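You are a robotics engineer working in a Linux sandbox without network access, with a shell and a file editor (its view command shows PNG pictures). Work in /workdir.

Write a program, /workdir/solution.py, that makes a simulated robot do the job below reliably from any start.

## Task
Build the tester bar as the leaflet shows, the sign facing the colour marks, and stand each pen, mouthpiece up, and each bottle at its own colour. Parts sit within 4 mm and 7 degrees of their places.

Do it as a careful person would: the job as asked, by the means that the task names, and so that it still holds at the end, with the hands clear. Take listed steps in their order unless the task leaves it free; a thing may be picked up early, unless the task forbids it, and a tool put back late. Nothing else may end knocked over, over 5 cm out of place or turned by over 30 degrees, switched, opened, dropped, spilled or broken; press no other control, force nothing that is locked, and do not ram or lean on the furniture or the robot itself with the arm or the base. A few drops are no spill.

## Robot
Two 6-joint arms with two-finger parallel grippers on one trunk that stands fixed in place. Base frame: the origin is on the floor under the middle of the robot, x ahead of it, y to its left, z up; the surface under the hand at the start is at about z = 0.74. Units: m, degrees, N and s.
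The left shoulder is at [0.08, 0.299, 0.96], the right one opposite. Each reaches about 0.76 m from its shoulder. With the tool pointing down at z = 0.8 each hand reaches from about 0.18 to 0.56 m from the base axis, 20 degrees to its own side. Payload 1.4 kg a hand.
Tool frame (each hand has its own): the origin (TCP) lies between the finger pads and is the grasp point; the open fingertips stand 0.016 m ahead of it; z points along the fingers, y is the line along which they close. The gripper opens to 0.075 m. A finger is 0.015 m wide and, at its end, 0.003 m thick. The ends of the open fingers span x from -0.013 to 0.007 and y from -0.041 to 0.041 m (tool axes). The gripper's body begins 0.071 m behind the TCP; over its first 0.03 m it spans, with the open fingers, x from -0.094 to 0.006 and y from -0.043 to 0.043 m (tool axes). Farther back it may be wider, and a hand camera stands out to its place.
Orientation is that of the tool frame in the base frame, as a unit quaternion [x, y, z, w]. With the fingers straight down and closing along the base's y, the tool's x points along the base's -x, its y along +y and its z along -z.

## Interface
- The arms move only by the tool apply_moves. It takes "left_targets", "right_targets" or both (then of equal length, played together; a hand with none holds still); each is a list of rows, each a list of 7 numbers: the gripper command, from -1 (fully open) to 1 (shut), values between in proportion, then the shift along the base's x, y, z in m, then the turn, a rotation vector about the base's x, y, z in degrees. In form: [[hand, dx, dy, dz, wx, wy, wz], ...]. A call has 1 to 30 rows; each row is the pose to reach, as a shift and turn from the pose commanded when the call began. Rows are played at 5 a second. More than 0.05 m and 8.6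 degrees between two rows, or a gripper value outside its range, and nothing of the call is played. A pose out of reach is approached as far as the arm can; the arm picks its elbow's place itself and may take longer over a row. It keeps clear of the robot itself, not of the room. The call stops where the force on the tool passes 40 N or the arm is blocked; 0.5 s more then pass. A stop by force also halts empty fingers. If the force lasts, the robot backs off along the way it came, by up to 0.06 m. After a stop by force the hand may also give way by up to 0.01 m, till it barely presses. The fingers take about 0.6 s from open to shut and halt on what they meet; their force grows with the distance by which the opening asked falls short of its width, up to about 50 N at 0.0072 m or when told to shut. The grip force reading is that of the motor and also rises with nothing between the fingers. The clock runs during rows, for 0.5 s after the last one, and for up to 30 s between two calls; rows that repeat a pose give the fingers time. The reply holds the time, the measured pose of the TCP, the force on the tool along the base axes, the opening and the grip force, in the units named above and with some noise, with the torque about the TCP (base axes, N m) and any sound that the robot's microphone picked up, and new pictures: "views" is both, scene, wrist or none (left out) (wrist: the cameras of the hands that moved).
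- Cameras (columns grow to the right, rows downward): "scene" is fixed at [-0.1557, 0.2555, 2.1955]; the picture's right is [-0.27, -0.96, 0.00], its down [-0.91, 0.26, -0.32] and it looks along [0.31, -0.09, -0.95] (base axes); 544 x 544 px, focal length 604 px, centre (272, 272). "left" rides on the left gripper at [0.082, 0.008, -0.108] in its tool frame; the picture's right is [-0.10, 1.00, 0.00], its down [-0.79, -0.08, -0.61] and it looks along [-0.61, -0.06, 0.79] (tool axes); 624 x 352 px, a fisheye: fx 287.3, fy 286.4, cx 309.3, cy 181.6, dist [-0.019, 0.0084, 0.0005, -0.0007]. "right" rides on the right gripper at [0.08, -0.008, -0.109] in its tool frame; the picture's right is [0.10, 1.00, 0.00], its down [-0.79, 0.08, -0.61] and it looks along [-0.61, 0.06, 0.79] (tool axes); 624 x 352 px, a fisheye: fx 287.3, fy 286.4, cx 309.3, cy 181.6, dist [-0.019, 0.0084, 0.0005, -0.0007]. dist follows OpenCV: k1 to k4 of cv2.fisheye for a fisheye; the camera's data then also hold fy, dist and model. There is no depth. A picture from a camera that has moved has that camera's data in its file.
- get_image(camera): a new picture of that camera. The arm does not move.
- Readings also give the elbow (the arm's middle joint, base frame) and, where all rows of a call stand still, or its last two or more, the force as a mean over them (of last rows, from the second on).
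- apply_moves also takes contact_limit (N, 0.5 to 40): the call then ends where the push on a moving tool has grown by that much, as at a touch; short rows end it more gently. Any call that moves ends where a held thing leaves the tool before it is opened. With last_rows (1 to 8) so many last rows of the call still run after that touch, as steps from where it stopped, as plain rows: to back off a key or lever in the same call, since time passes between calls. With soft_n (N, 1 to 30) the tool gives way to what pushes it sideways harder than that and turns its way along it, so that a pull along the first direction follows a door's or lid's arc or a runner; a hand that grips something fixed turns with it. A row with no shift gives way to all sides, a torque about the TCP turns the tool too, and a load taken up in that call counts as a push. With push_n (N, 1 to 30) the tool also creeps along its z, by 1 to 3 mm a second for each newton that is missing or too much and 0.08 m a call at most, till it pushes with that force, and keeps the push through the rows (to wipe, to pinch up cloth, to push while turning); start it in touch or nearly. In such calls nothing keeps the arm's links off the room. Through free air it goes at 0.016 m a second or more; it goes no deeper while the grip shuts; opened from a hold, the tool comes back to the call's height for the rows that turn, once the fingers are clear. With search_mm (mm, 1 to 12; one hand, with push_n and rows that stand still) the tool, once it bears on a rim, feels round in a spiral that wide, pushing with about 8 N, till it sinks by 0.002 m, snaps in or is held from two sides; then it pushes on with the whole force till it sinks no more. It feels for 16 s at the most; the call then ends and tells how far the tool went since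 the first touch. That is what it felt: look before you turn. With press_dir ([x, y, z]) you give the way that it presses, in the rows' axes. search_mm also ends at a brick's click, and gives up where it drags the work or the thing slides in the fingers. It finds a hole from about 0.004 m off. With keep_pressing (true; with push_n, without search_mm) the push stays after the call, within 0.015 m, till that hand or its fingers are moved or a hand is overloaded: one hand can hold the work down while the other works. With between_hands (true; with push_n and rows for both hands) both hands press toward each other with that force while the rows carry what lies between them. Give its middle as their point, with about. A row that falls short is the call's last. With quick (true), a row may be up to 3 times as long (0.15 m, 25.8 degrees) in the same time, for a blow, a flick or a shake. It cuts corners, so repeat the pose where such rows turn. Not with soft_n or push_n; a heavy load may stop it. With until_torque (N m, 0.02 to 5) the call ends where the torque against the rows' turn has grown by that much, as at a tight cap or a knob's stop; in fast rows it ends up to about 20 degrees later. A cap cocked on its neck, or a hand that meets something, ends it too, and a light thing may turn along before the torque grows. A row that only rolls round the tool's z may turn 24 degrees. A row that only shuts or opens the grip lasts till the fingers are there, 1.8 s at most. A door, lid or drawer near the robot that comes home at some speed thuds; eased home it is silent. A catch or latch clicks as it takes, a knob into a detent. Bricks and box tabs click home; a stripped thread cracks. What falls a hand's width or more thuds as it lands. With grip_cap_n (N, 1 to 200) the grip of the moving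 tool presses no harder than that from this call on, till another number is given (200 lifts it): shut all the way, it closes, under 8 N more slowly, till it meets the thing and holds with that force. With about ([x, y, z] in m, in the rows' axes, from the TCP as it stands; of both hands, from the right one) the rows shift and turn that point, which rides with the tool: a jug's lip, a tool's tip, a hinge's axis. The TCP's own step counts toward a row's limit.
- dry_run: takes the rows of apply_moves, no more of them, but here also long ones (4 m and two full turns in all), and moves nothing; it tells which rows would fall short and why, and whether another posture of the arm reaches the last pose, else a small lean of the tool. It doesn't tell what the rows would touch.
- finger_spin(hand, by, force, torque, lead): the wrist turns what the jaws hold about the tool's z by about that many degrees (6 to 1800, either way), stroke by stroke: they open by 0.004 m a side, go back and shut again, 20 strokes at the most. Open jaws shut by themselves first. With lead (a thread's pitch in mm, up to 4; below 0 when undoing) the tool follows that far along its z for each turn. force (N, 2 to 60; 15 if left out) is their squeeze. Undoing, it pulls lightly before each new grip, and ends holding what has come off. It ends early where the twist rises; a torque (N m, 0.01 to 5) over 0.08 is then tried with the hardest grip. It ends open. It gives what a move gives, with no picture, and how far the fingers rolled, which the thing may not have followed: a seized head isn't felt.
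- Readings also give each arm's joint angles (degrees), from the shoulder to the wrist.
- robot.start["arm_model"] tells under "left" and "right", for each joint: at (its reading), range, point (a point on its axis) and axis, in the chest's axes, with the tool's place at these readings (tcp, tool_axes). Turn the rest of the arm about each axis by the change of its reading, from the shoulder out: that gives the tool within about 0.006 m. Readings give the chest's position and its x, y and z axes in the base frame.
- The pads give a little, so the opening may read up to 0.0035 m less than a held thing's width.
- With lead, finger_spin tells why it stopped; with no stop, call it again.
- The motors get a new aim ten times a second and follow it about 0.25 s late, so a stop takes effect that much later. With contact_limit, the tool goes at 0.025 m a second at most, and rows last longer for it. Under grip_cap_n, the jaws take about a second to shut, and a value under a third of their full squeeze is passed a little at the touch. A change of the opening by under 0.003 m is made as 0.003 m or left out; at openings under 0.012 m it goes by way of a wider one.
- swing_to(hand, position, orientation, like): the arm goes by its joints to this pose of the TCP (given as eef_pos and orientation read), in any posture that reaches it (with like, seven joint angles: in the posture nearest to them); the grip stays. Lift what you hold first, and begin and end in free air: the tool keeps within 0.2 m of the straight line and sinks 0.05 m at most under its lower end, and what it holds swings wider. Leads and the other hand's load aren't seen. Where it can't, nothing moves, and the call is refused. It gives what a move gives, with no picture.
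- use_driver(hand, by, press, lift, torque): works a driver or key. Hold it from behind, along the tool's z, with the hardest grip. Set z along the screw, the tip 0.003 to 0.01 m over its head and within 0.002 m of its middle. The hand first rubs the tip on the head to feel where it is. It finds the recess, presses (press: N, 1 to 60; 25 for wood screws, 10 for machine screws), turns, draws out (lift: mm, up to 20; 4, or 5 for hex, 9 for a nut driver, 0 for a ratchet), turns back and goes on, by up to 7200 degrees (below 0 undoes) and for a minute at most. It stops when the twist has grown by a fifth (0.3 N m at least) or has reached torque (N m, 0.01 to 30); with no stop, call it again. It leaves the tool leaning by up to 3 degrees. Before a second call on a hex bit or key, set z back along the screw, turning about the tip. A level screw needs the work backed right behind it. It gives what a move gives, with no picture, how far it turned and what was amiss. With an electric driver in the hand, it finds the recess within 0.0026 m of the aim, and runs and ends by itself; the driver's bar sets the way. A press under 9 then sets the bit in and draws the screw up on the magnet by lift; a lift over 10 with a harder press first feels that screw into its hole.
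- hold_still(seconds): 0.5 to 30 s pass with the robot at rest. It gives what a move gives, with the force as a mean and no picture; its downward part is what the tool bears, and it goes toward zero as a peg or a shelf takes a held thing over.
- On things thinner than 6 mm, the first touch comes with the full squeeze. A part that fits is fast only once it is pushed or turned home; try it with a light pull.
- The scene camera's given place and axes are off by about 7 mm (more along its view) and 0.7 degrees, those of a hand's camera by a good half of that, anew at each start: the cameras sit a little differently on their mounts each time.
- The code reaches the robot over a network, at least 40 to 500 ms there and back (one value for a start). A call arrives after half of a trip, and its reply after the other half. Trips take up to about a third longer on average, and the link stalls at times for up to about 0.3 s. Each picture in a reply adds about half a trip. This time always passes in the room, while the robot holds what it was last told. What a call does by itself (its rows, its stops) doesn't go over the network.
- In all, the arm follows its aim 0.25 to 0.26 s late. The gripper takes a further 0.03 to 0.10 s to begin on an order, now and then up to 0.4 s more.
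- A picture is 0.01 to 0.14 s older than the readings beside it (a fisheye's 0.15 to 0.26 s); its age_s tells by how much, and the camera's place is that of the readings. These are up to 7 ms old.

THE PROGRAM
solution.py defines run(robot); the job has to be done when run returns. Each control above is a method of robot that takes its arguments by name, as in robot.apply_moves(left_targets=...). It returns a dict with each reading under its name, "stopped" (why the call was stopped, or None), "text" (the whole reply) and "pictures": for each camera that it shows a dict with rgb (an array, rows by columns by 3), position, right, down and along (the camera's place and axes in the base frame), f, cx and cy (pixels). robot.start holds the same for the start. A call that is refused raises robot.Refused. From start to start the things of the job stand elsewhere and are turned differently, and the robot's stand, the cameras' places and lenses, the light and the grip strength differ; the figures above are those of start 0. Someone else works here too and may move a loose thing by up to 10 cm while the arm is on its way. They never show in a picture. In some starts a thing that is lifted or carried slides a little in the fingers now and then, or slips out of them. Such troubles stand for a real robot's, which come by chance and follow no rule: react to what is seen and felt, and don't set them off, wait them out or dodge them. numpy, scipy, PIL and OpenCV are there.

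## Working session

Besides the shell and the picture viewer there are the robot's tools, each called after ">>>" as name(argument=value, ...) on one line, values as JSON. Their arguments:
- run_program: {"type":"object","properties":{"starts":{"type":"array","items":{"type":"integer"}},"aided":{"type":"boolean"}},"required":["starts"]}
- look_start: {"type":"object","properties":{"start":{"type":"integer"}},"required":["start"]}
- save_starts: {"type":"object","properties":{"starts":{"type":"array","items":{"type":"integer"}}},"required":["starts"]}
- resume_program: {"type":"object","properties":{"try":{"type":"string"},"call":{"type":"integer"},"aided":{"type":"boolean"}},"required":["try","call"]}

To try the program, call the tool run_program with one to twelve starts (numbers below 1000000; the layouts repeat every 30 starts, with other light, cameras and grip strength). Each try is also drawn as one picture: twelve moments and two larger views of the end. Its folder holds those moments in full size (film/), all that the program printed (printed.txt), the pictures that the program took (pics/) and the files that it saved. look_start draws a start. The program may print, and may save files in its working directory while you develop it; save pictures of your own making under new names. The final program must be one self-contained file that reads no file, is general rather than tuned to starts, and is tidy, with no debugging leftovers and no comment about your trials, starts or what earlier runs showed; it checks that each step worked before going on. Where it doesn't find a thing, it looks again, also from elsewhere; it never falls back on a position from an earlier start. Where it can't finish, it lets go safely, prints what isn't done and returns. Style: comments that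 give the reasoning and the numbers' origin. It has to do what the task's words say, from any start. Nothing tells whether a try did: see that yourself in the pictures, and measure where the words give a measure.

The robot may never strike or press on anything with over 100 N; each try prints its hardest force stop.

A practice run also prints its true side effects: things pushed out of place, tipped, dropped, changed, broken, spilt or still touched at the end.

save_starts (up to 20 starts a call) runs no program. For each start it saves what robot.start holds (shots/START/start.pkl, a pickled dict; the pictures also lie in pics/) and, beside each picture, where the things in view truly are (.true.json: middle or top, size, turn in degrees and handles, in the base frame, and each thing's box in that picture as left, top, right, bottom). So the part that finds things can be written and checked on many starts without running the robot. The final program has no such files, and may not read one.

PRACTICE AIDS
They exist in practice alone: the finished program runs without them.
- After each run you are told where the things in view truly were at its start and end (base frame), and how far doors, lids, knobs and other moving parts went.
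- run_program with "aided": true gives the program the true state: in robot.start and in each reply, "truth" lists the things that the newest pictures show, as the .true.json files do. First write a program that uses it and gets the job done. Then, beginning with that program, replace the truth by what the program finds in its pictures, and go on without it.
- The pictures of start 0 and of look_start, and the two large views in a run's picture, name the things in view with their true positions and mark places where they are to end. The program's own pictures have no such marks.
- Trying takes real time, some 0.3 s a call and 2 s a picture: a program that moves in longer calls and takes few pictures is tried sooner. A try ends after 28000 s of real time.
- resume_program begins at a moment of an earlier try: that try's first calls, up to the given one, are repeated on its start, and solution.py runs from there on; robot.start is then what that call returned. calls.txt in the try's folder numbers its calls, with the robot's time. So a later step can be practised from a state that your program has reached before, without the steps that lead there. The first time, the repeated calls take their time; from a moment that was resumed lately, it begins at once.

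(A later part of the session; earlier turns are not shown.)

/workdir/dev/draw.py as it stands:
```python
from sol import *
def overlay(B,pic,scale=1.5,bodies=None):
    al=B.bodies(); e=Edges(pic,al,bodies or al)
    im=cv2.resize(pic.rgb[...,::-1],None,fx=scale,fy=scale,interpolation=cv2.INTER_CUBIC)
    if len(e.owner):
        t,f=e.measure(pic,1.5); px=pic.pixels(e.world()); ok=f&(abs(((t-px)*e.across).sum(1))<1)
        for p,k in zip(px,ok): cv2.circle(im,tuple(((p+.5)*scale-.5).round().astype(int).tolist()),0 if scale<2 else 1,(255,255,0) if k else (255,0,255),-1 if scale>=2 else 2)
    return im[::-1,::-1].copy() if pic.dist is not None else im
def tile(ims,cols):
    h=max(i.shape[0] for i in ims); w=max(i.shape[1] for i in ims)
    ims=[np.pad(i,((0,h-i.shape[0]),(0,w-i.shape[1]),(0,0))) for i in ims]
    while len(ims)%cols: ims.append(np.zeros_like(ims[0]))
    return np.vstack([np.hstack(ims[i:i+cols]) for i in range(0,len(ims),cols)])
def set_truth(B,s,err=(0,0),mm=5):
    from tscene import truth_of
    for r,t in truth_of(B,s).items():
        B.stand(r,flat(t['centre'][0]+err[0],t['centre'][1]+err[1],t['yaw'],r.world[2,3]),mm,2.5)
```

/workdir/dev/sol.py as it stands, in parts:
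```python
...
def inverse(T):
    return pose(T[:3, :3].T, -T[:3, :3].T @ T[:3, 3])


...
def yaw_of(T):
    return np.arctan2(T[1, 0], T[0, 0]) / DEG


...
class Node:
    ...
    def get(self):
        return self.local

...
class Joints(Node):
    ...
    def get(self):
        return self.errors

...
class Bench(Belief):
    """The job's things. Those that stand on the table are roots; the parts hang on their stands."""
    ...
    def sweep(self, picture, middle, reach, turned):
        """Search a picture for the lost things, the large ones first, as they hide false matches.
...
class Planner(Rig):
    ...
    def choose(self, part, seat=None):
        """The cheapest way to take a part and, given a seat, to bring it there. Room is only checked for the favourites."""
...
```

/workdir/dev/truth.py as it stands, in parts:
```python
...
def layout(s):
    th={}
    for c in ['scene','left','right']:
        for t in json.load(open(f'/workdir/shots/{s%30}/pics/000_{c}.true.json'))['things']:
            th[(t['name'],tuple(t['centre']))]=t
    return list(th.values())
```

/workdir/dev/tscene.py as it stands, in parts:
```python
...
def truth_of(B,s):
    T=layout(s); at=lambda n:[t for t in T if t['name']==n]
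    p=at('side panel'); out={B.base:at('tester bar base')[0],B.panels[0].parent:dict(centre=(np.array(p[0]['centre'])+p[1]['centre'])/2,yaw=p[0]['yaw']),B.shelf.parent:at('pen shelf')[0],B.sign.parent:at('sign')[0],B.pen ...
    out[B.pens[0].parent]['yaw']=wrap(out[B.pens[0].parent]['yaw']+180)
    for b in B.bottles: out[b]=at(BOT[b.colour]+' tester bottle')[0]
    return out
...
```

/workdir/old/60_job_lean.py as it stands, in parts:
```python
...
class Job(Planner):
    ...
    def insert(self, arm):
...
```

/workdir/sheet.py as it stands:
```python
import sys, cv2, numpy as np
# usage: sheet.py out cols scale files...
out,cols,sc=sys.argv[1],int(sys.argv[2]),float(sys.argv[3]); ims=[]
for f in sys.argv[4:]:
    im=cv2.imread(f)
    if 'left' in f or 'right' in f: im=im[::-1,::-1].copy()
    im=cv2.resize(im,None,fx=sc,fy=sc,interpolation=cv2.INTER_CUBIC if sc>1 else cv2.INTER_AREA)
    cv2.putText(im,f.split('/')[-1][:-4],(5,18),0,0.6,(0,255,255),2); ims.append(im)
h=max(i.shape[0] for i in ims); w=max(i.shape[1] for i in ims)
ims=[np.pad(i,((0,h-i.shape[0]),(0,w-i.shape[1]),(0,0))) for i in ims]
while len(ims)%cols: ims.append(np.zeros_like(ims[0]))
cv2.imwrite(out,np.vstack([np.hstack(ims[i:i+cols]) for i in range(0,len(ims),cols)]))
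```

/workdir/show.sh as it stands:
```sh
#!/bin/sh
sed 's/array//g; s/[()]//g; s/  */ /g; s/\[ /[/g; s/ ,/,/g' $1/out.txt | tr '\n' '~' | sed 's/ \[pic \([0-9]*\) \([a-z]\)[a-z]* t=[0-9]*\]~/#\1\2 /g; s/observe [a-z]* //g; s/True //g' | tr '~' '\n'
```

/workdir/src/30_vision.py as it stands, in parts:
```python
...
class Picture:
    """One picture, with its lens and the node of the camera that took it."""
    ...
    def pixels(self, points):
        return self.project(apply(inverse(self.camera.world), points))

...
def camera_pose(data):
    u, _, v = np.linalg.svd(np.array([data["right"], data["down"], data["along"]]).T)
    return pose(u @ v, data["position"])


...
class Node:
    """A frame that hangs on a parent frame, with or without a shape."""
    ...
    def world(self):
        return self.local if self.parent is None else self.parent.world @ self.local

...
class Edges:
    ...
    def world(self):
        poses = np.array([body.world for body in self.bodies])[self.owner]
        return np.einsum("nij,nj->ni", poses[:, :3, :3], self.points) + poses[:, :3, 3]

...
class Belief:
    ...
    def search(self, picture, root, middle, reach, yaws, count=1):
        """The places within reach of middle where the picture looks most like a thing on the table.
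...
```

View /tmp/a.png

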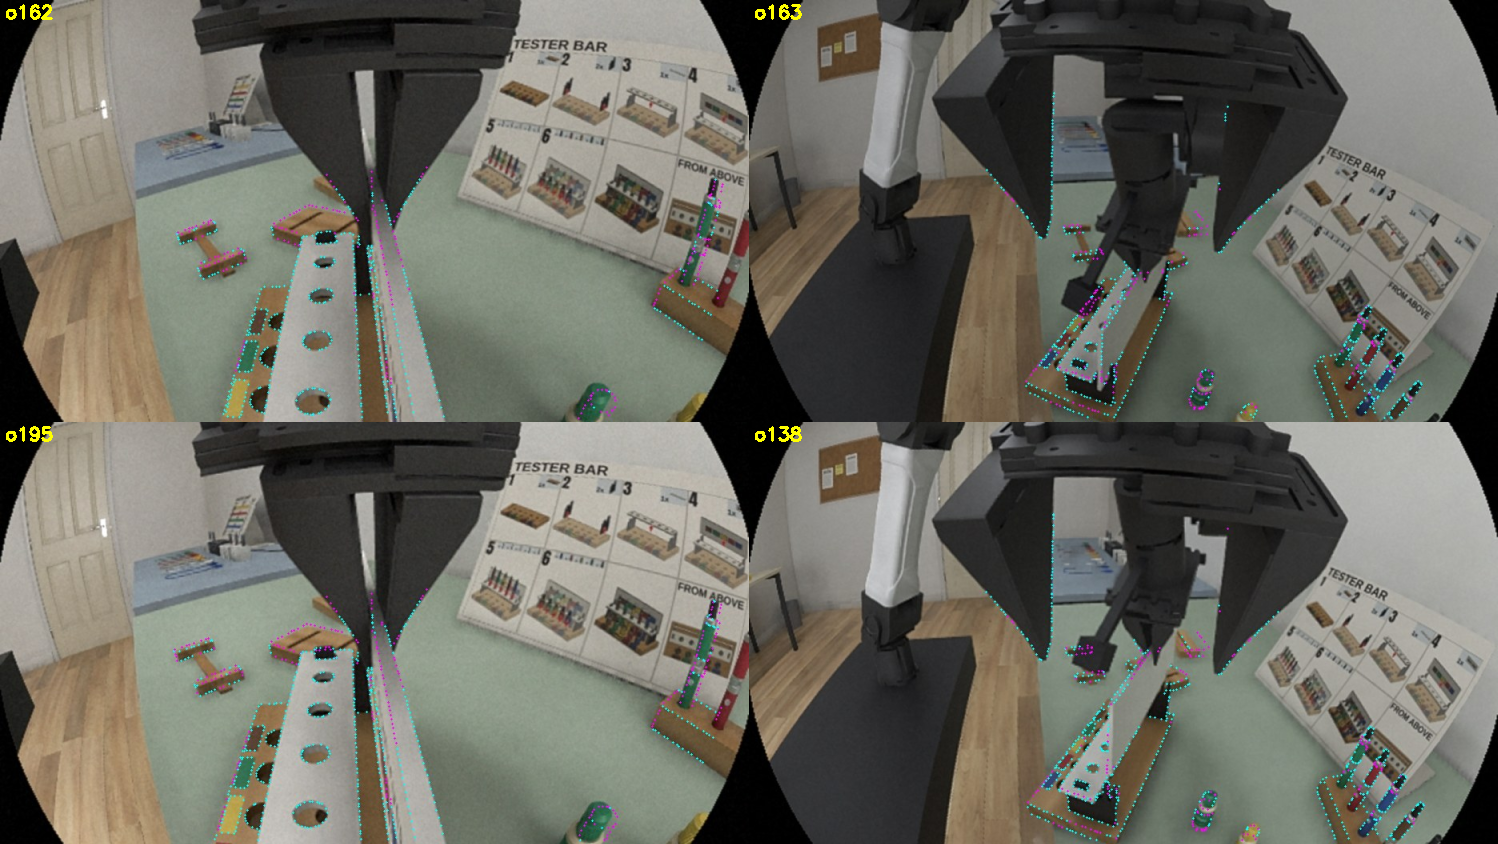

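```bash
cd /workdir && ls runs/015_start2/pics | sed -n 60,80p | tr '\n' ' '; grep -n "" runs/015_start2/calls.txt | sed -n 190,200p | cut -c1-200; python3 - <<'E'
import cv2,glob
import numpy as np
a=cv2.imread('/workdir/runs/015_start2/o196.jpg')
print(a.shape)
c=cv2.resize(a[300:528,330:560],None,fx=4,fy=4,interpolation=cv2.INTER_CUBIC)
cv2.imwrite('/tmp/a.png',c)
E
```

```text
097_left.png 098_right.json 098_right.png 106_left.json 106_left.png 107_right.json 107_right.png 112_left.json 112_left.png 113_right.json 113_right.png 116_left.json 116_left.png 117_right.json 117_right.png 121_left.json 121_left.png 123_left.json 123_left.png 130_left.json 130_left.png 190:190 424.0 s apply_moves
191:191 425.7 s apply_moves
192:192 427.3 s apply_moves
193:193 428.6 s apply_moves
194:194 429.8 s apply_moves
195:195 430.1 s get_image
196:196 431.4 s get_image
197:197 435.9 s apply_moves
198:198 437.2 s hold_still
199:199 438.5 s hold_still
200:200 439.9 s apply_moves
(528, 936, 3)
```

View /tmp/a.png

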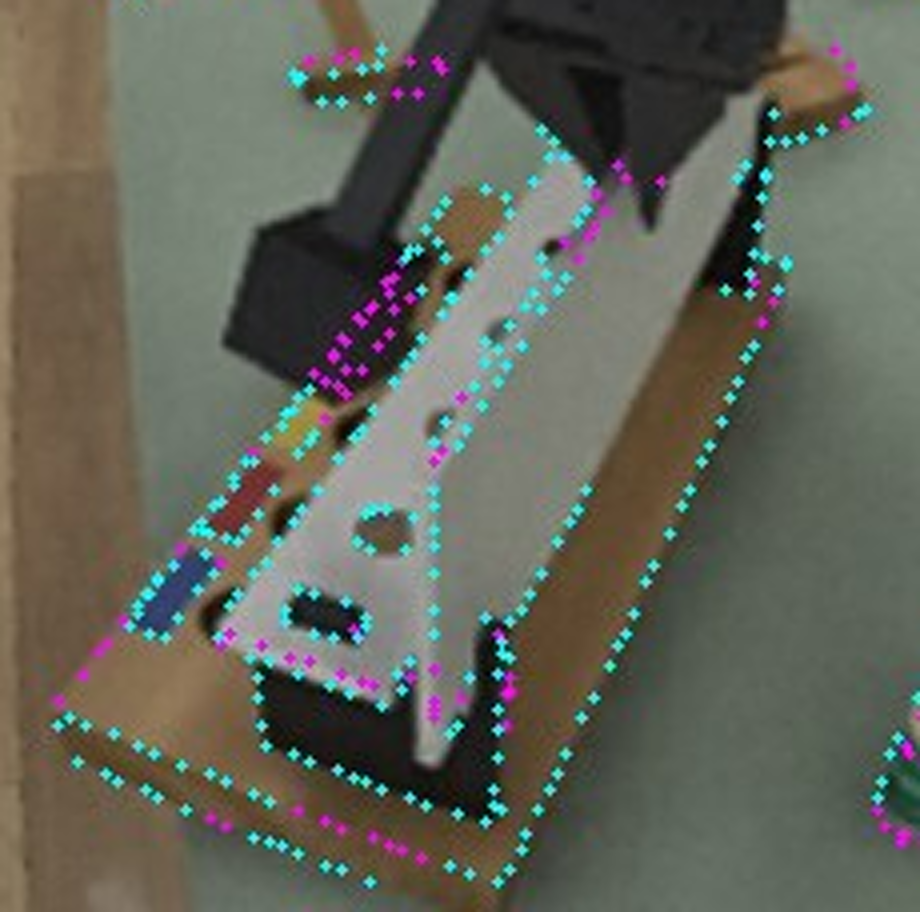

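```bash
cd /workdir && ./show.sh runs/015_start3 | head -30 | cut -c1-300; ./show.sh runs/015_start4 | head -30 | cut -c1-400; ls runs/015_start3 | tr '\n' ' '; ls runs/015_start4| tr '\n' ' '; cat dev/tplan.py; cat dev/tscene.py; cat dev/truth.py
```

```text
#3s leaflet 0.55; base 0.92; panel block 0.82; shelf rest 0.77; sign block 0.76; pen block 0.82; brown 0.46; green 0.7; yellow 0.81; red 0.85; blue 0.77;#5r unseen ['bottle']
#7r unseen ['bottle']
#9l unseen ['bottle']
#11l unseen ['bottle']
#13r brown 0.78; unseen ['bottle']
#15r brown 0.5; unseen []
['green', 234, 'red', 237, 'blue', 238, 'brown', 238, 'yellow', 239]
['brown', 229, 'green', 280, 'yellow', 267, 'red', 256, 'blue', 271]
== CK 15 next side panel cpu 51
slide 21 [0.367 0.104] -39 1
there is no free spot for a bottle that is in the way
== CK 17 next side panel cpu 69
slide 21 [0.367 0.104] -39 1
there is no free spot for a bottle that is in the way
== CK 19 next side panel cpu 86
slide 21 [0.367 0.104] -39 1
there is no free spot for a bottle that is in the way
== CK 21 next side panel cpu 106
slide 21 [0.367 0.104] -39 1
there is no free spot for a bottle that is in the way
== CK 23 next side panel cpu 127
slide 21 [0.367 0.104] -39 1
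there is no free spot for a bottle that is in the way
== CK 25 next side panel cpu 143
slide 21 [0.367 0.104] -39 1
there is no free spot for a bottle that is in the way
== CK 27 next side panel cpu 160
slide 21 [0.367 0.104] -39 1
there is no free spot for a bottle that is in the way
== CK 29 next side panel cpu 178
#3s leaflet 0.64; base 0.92; panel block 0.83; shelf rest 0.82; sign block 0.74; pen block 0.82; brown 0.45; green 0.58; yellow 0.74; red 0.68; blue 0.65;#5r unseen ['bottle', 'bottle', 'bottle']
#7r unseen ['bottle', 'bottle']
#9l unseen ['bottle', 'bottle']
#11l unseen ['bottle']
#13r brown 0.67; unseen ['bottle']
#15r brown 0.69; unseen ['bottle']
#17l brown 0.4; unseen ['bottle']
#19l brown 0.39; unseen ['bottle']
#21r brown 0.61; unseen ['bottle']
#23r brown 0.59; unseen ['bottle']
#25l brown 0.39; unseen ['bottle']
#27l brown 0.89; unseen ['bottle']
Traceback most recent call last:
 File "/workdir/dev/devrun.py", line 56, in whole
 else: J.survey
 







^^
 File "/workdir/dev/sol.py", line 1545, in survey
 self.confirmsetbench.roots - {bench.leaflet}
 



calls.txt ck_15.pkl ck_17.pkl ck_19.pkl ck_21.pkl ck_23.pkl ck_25.pkl ck_27.pkl ck_29.pkl ck_31.pkl ck_33.pkl ck_35.pkl ck_37.pkl ck_39.pkl film film.png o003.jpg o005.jpg o007.jpg o009.jpg o011.jpg o013.jpg o015.jpg out.txt pics printed.txt solution.py calls.txt ck_27.pkl film film.png o003.jpg o005.jpg o007.jpg o009.jpg o011.jpg o013.jpg o015.jpg o017.jpg o019.jpg o021.jpg o023.jpg o025.jpg o027.jpg out.txt pics printed.txt solution.py import sys; sys.path.insert(0,'/workdir/dev')
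from draw import *
import pickle,time
LF={**pickle.load(open('dev/leaflets0.pkl','rb')),**pickle.load(open('dev/leaflets15.pkl','rb'))}
LF[6]=flat(.66,.1,-93,.74); LF[10]=flat(.62,.2,-90,.74); LF[16]=flat(.611,.358,-99,.74)
def setup(s,cls=Planner):
    class R: start=pickle.load(open(f'shots/{s}/start.pkl','rb'))
    P=cls(R); B=P.bench; set_truth(B,s); B.stand(B.leaflet,LF[s],5,2)
    for p,c in zip(B.pens,['green','red','blue','brown','yellow']): p.paint(c)
    if yaw_of(B.pens[0].parent.world)>0: print('flip')
    B.measure_table(Picture(R.start['pictures']['scene'],P.overhead)); return P,B
def plot(P,way,s):
    B=P.bench; im=np.full((330,480,3),255,'u1'); px=lambda p:np.c_[(.75-p[:,1])*400,(.9-p[:,0])*400].astype(int)
    g=np.stack(np.meshgrid(.75-np.arange(480)/400,.9-np.arange(330)/400)[::-1],-1); im[B.over_table(g)>0]=(215,235,215)
    for r in B.roots: cv2.polylines(im,[px(P.outline(r))],True,(0,0,0))
    c=np.array([[-.13,-.06,0],[.13,-.06,0],[.13,.06,0],[-.13,.06,0]])
    for W in way[1::2]: cv2.polylines(im,[px(apply(W,c))],True,(200,170,170))
    cv2.polylines(im,[px(apply(way[-1],c))],True,(0,0,255),2); cv2.putText(im,str(s),(3,20),0,.7,(0,0,255),2); return im
if __name__=='__main__':
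  ims=[]
  for s in map(int,sys.argv[1:]):
    P,B=setup(s); t=time.time(); parts=[*B.panels,B.shelf,B.sign,*B.pens,*B.bottles]
    try:
        way,block=P.plan_slide(parts); im=plot(P,way,s); g=way[-1]; n=[]; w=way; t=time.time()-t
        for b in block: b.lost=True
        while len(w)>1:
            B.stand(B.base,w[0],1,1); arm,op,grip,ww=P.plan_stroke(w); n.append(arm.side[0]+str(len(ww)-1)); w=w[len(ww)-1:]
        print(s,'%.0fs'%t,g[:2,3].round(2),round(yaw_of(g)),'steps',len(way),'block',len(block),n,'cost %.1f'%P.rehearse(parts,g,block),flush=True)
    except Trouble as e: print(s,e,flush=True); im=plot(P,[B.base.world],s)
    ims.append(im)
  cv2.imwrite('v/p%s.png'%sys.argv[1],tile(ims,4))
import sys; sys.path.insert(0,'/workdir/dev')
from sol import *
import pickle,time
from truth import layout
np.set_printoptions(precision=1,suppress=True,linewidth=170)
BOT=dict(zip(COLOURS,['tobacco','menthol','vanilla','cherry','blueberry']))
def truth_of(B,s):
    T=layout(s); at=lambda n:[t for t in T if t['name']==n]
    p=at('side panel'); out={B.base:at('tester bar base')[0],B.panels[0].parent:dict(centre=(np.array(p[0]['centre'])+p[1]['centre'])/2,yaw=p[0]['yaw']),B.shelf.parent:at('pen shelf')[0],B.sign.parent:at('sign')[0],B.pens[0].parent:dict(at('blue tester pen')[0])}
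    out[B.pens[0].parent]['yaw']=wrap(out[B.pens[0].parent]['yaw']+180)
    for b in B.bottles: out[b]=at(BOT[b.colour]+' tester bottle')[0]
    return out
if __name__=='__main__':
  LF={}
  for s in map(int,sys.argv[1:]):
    d=pickle.load(open(f'shots/{s}/start.pkl','rb'))['pictures']['scene']; B=Bench(); t=time.time()
    pic=Picture(d,Node('scene',B.table,inverse(B.table.world)@camera_pose(d)))
    print(s,end=': '); B.sweep(pic,(.47,.13),(.32,.65),36); LF[s]=B.leaflet.world
    print('  %.0fs'%(time.time()-t),' | '.join('LOST' if r.lost else '%d %d'%tuple((r.world[:2,3]-t_['centre'][:2])*1000)+('' if r.name=='bottle' else ' %d'%wrap(yaw_of(r.world)-t_['yaw'])) for r,t_ in truth_of(B,s).items()),'leaflet',B.leaflet.world[:2,3]*1000,round(yaw_of(B.leaflet.world)),flush=True)
  pickle.dump(LF,open('dev/leaflets%s.pkl'%sys.argv[1],'wb'))
import json
def layout(s):
    th={}
    for c in ['scene','left','right']:
        for t in json.load(open(f'/workdir/shots/{s%30}/pics/000_{c}.true.json'))['things']:
            th[(t['name'],tuple(t['centre']))]=t
    return list(th.values())
```

```bash
cd /workdir && python3 sheet.py /tmp/a.png 2 0.8 runs/015_start4/o013.jpg runs/015_start4/o015.jpg runs/015_start4/o021.jpg runs/015_start4/o027.jpg runs/015_start3/o005.jpg runs/015_start3/o015.jpg; python3 -c "
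import sys; sys.path.insert(0,'dev')
from truth import layout
for s in (3,4):
  print([(t['name'][:4],[round(x,3) for x in t['centre'][:2]]) for t in layout(s) if 'bottle' in t['name']])"
```

```text
[('toba', [0.306, -0.235]), ('ment', [0.236, -0.016]), ('vani', [0.327, -0.107]), ('cher', [0.352, -0.287]), ('blue', [0.306, -0.062])]
[('toba', [0.273, -0.241]), ('ment', [0.246, -0.186]), ('vani', [0.376, -0.109]), ('cher', [0.223, -0.107]), ('blue', [0.309, -0.187])]
```

View /tmp/a.png

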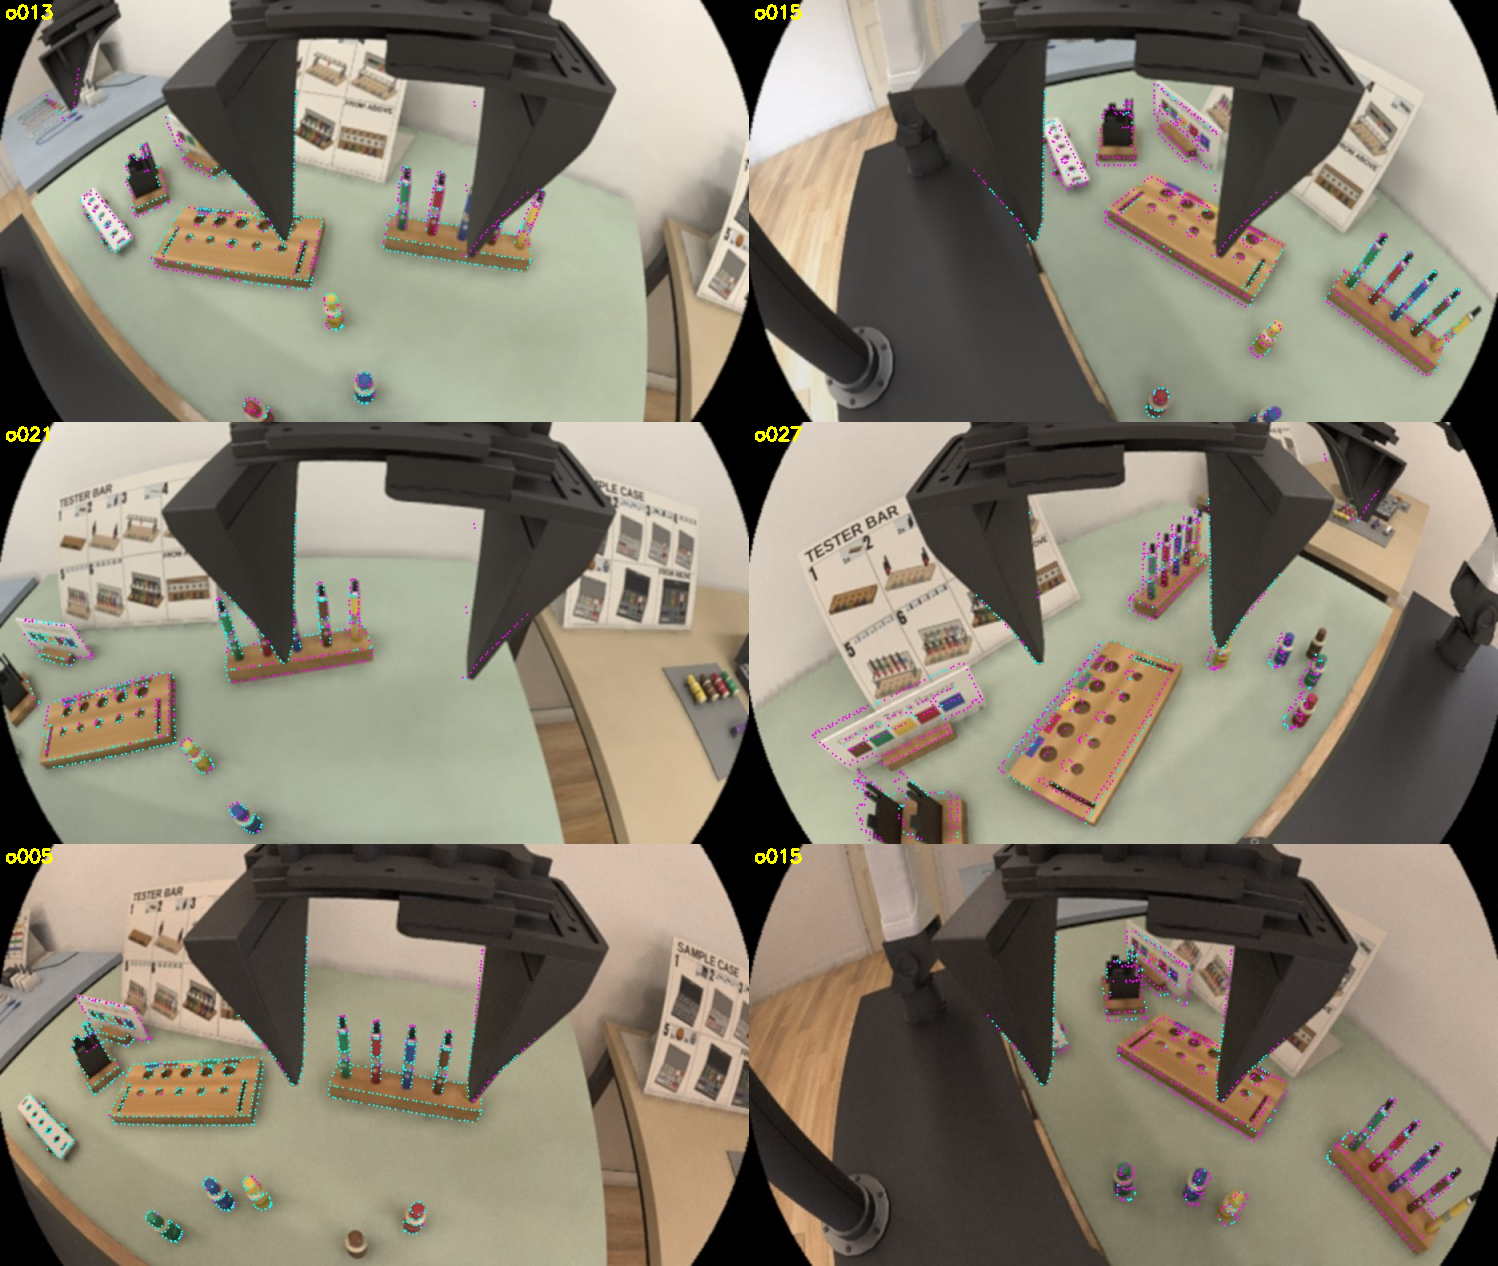

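```bash
cd /workdir && ls runs/015_start3/pics | head -12 | tr '\n' ' '; cat runs/015_start3/pics/003_scene.json | head -c 600; cat > dev/tbrown.py <<'E'
import sys; sys.path.insert(0,'/workdir/dev')
from draw import *
from tscene import truth_of
import json,glob
from PIL import Image
def load(f):
    d=json.load(open(f[:-4]+'.json')); d=d.get('camera',d) if isinstance(d.get('camera'),dict) else d
    d['rgb']=np.array(Image.open(f).convert('RGB')); return d
if __name__=='__main__':
  ims=[]
  for s in (1,2,3,4):
    f=sorted(glob.glob(f'runs/015_start{s}/pics/*_scene.png'))[1]; d=load(f); B=Bench()
    pic=Picture(d,Node('scene',B.table,inverse(B.table.world)@camera_pose(d)))
    B.sweep(pic,(.47,.13),(.32,.65),36); T=truth_of(B,s); print()
    for b in B.bottles: print(b.colour,b.lost,((b.world[:2,3]-T[b]['centre'][:2])*1000).round(),end=' ')
    b=B.bottles[0]; b.lost=True
    print([(round(float(sc),2),((w[:2,3]-T[b]['centre'][:2])*1000).round()) for sc,w in B.search(pic,b,(.47,.13),(.32,.65),[0],4)], B.search(pic,b,T[b]['centre'][:2],(.03,.03),[0])[0][0])
    for b in B.bottles:
        u,v=pic.pixels(np.array(T[b]['centre'])).astype(int); ims.append(cv2.resize(pic.rgb[v-20:v+20,u-20:u+20,::-1],None,fx=5,fy=5,interpolation=cv2.INTER_NEAREST))
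  cv2.imwrite('/tmp/a.png',tile(ims,5))
E
OMP_NUM_THREADS=1 python3 dev/tbrown.py
```

```text
000_left.json 000_left.png 000_right.json 000_right.png 000_scene.json 000_scene.png 004_scene.json 004_scene.png 007_right.json 007_right.png 010_right.json 010_right.png leaflet 0.58; base 0.91; panel block 0.89; shelf rest 0.78; sign block 0.79; pen block 0.82; brown 0.83; green 0.61; yellow 0.73; red 0.77; blue 0.75; 
brown False [-11.   8.] green False [-13.   7.] yellow False [-12.   9.] red False [-11.   7.] blue False [-11.   8.] [(0.83, array([-11.,   8.])), (0.53, array([181., -72.])), (0.53, array([181., -72.])), (0.52, array([-187., -259.]))] 0.82371664
leaflet 0.59; base 0.92; panel block 0.88; shelf rest 0.78; sign block 0.77; pen block 0.83; brown 0.46; green 0.65; yellow 0.8; red 0.76; blue 0.72; 
brown False [-44. -93.] green False [ 7. 24.] yellow False [ 7. 25.] red False [ 9. 23.] blue False [ 6. 22.] [(0.85, array([ 8., 22.])), (0.52, array([178., 138.])), (0.46, array([-44., -93.])), (0.44, array([196., 498.]))] 0.8457184
leaflet 0.55; base 0.92; panel block 0.82; shelf rest 0.77; sign block 0.76; pen block 0.82; brown 0.56; green 0.7; yellow 0.64; red 0.85; blue 0.77; 
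brown False [  9. 144.] green False [-9. 16.] yellow False [ -33. -112.] red False [-13.  16.] blue False [-10.  15.] [(0.84, array([ 33., -36.])), (0.56, array([  9., 144.])), (0.38, array([100., 660.])), (0.37, array([-150.,  820.]))] 0.8264251
leaflet 0.64; base 0.92; panel block 0.83; shelf rest 0.82; sign block 0.74; pen block 0.82; brown 0.45; green 0.58; yellow 0.74; red 0.68; blue 0.65; 
brown False [ 88. 598.] green False [-4. 12.] yellow False [-3. 12.] red False [-3. 11.] blue False [-5. 12.] [(0.75, array([-54., 146.])), (0.5, array([100., 145.])), (0.45, array([ 88., 598.])), (0.42, array([136., 679.]))] 0.79602474cat: runs/015_start3/pics/003_scene.json: No such file or directory
```

View /tmp/a.png

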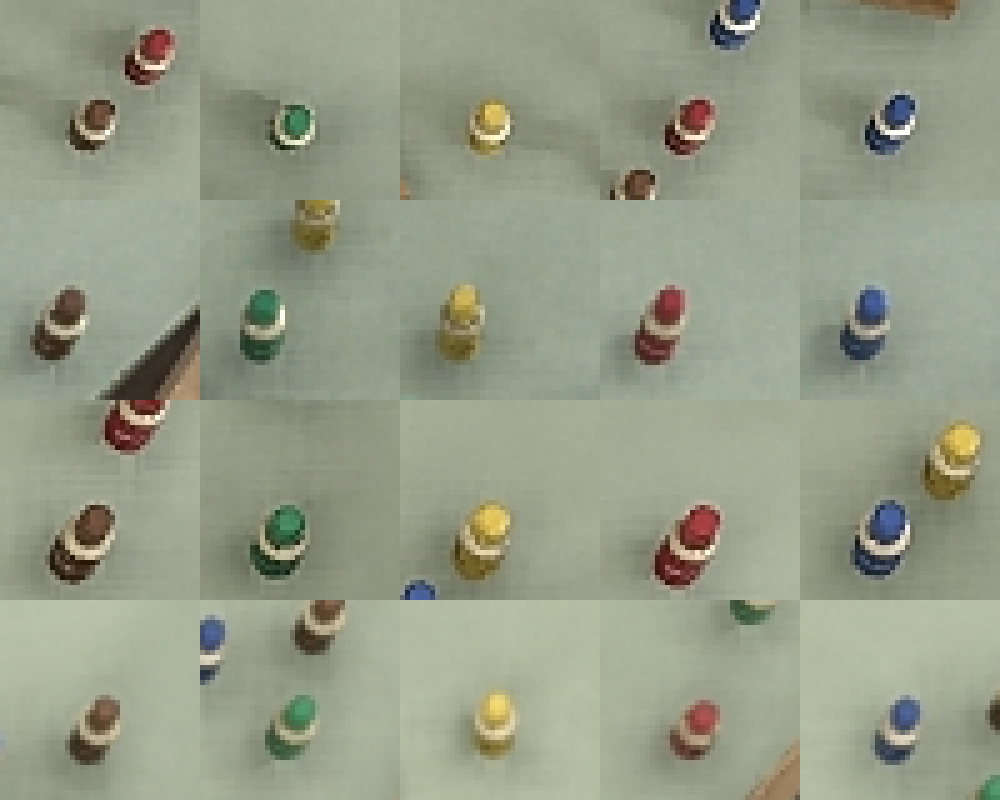

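```bash
cd /workdir && cat > /tmp/t.py <<'E'
import sys; sys.path.insert(0,'/workdir/dev')
from devrun import *
J=pickle.load(open('runs/015_start3/ck_15.pkl','rb')); B=J.bench
for b in B.bottles: print(b.colour,b.world[:3,3], J.choose(b)[:1],J.choose(b)[2:])
print(B.base.world[:3,3],yaw_of(B.base.world))
from truth import layout
print(layout(3)[0])
E
OMP_NUM_THREADS=1 python3 /tmp/t.py
```

```text
brown [ 0.519  -0.1315  0.74  ] (inf,) (0, 0, 0)
green [ 0.2372 -0.0154  0.74  ] (0.1932418291077892,) (1, 15, 0)
yellow [ 0.3272 -0.1066  0.74  ] (0.02407526083018892,) (1, 26, 0)
red [ 0.3527 -0.287   0.74  ] (0.16120344680645998,) (2, 17, 0)
blue [ 0.3073 -0.0618  0.74  ] (0.0009199250995229273,) (1, 18, 0)
[0.4422 0.1042 0.7615] 111.1038683397816
{'name': 'tester bar base', 'centre': [0.442, 0.104, 0.751], 'size': [0.26, 0.12, 0.022], 'yaw': 111.0, 'tilt': 0, 'foot_top_z': [0.74, 0.761], 'box': [510, 173, 606, 246]}
```

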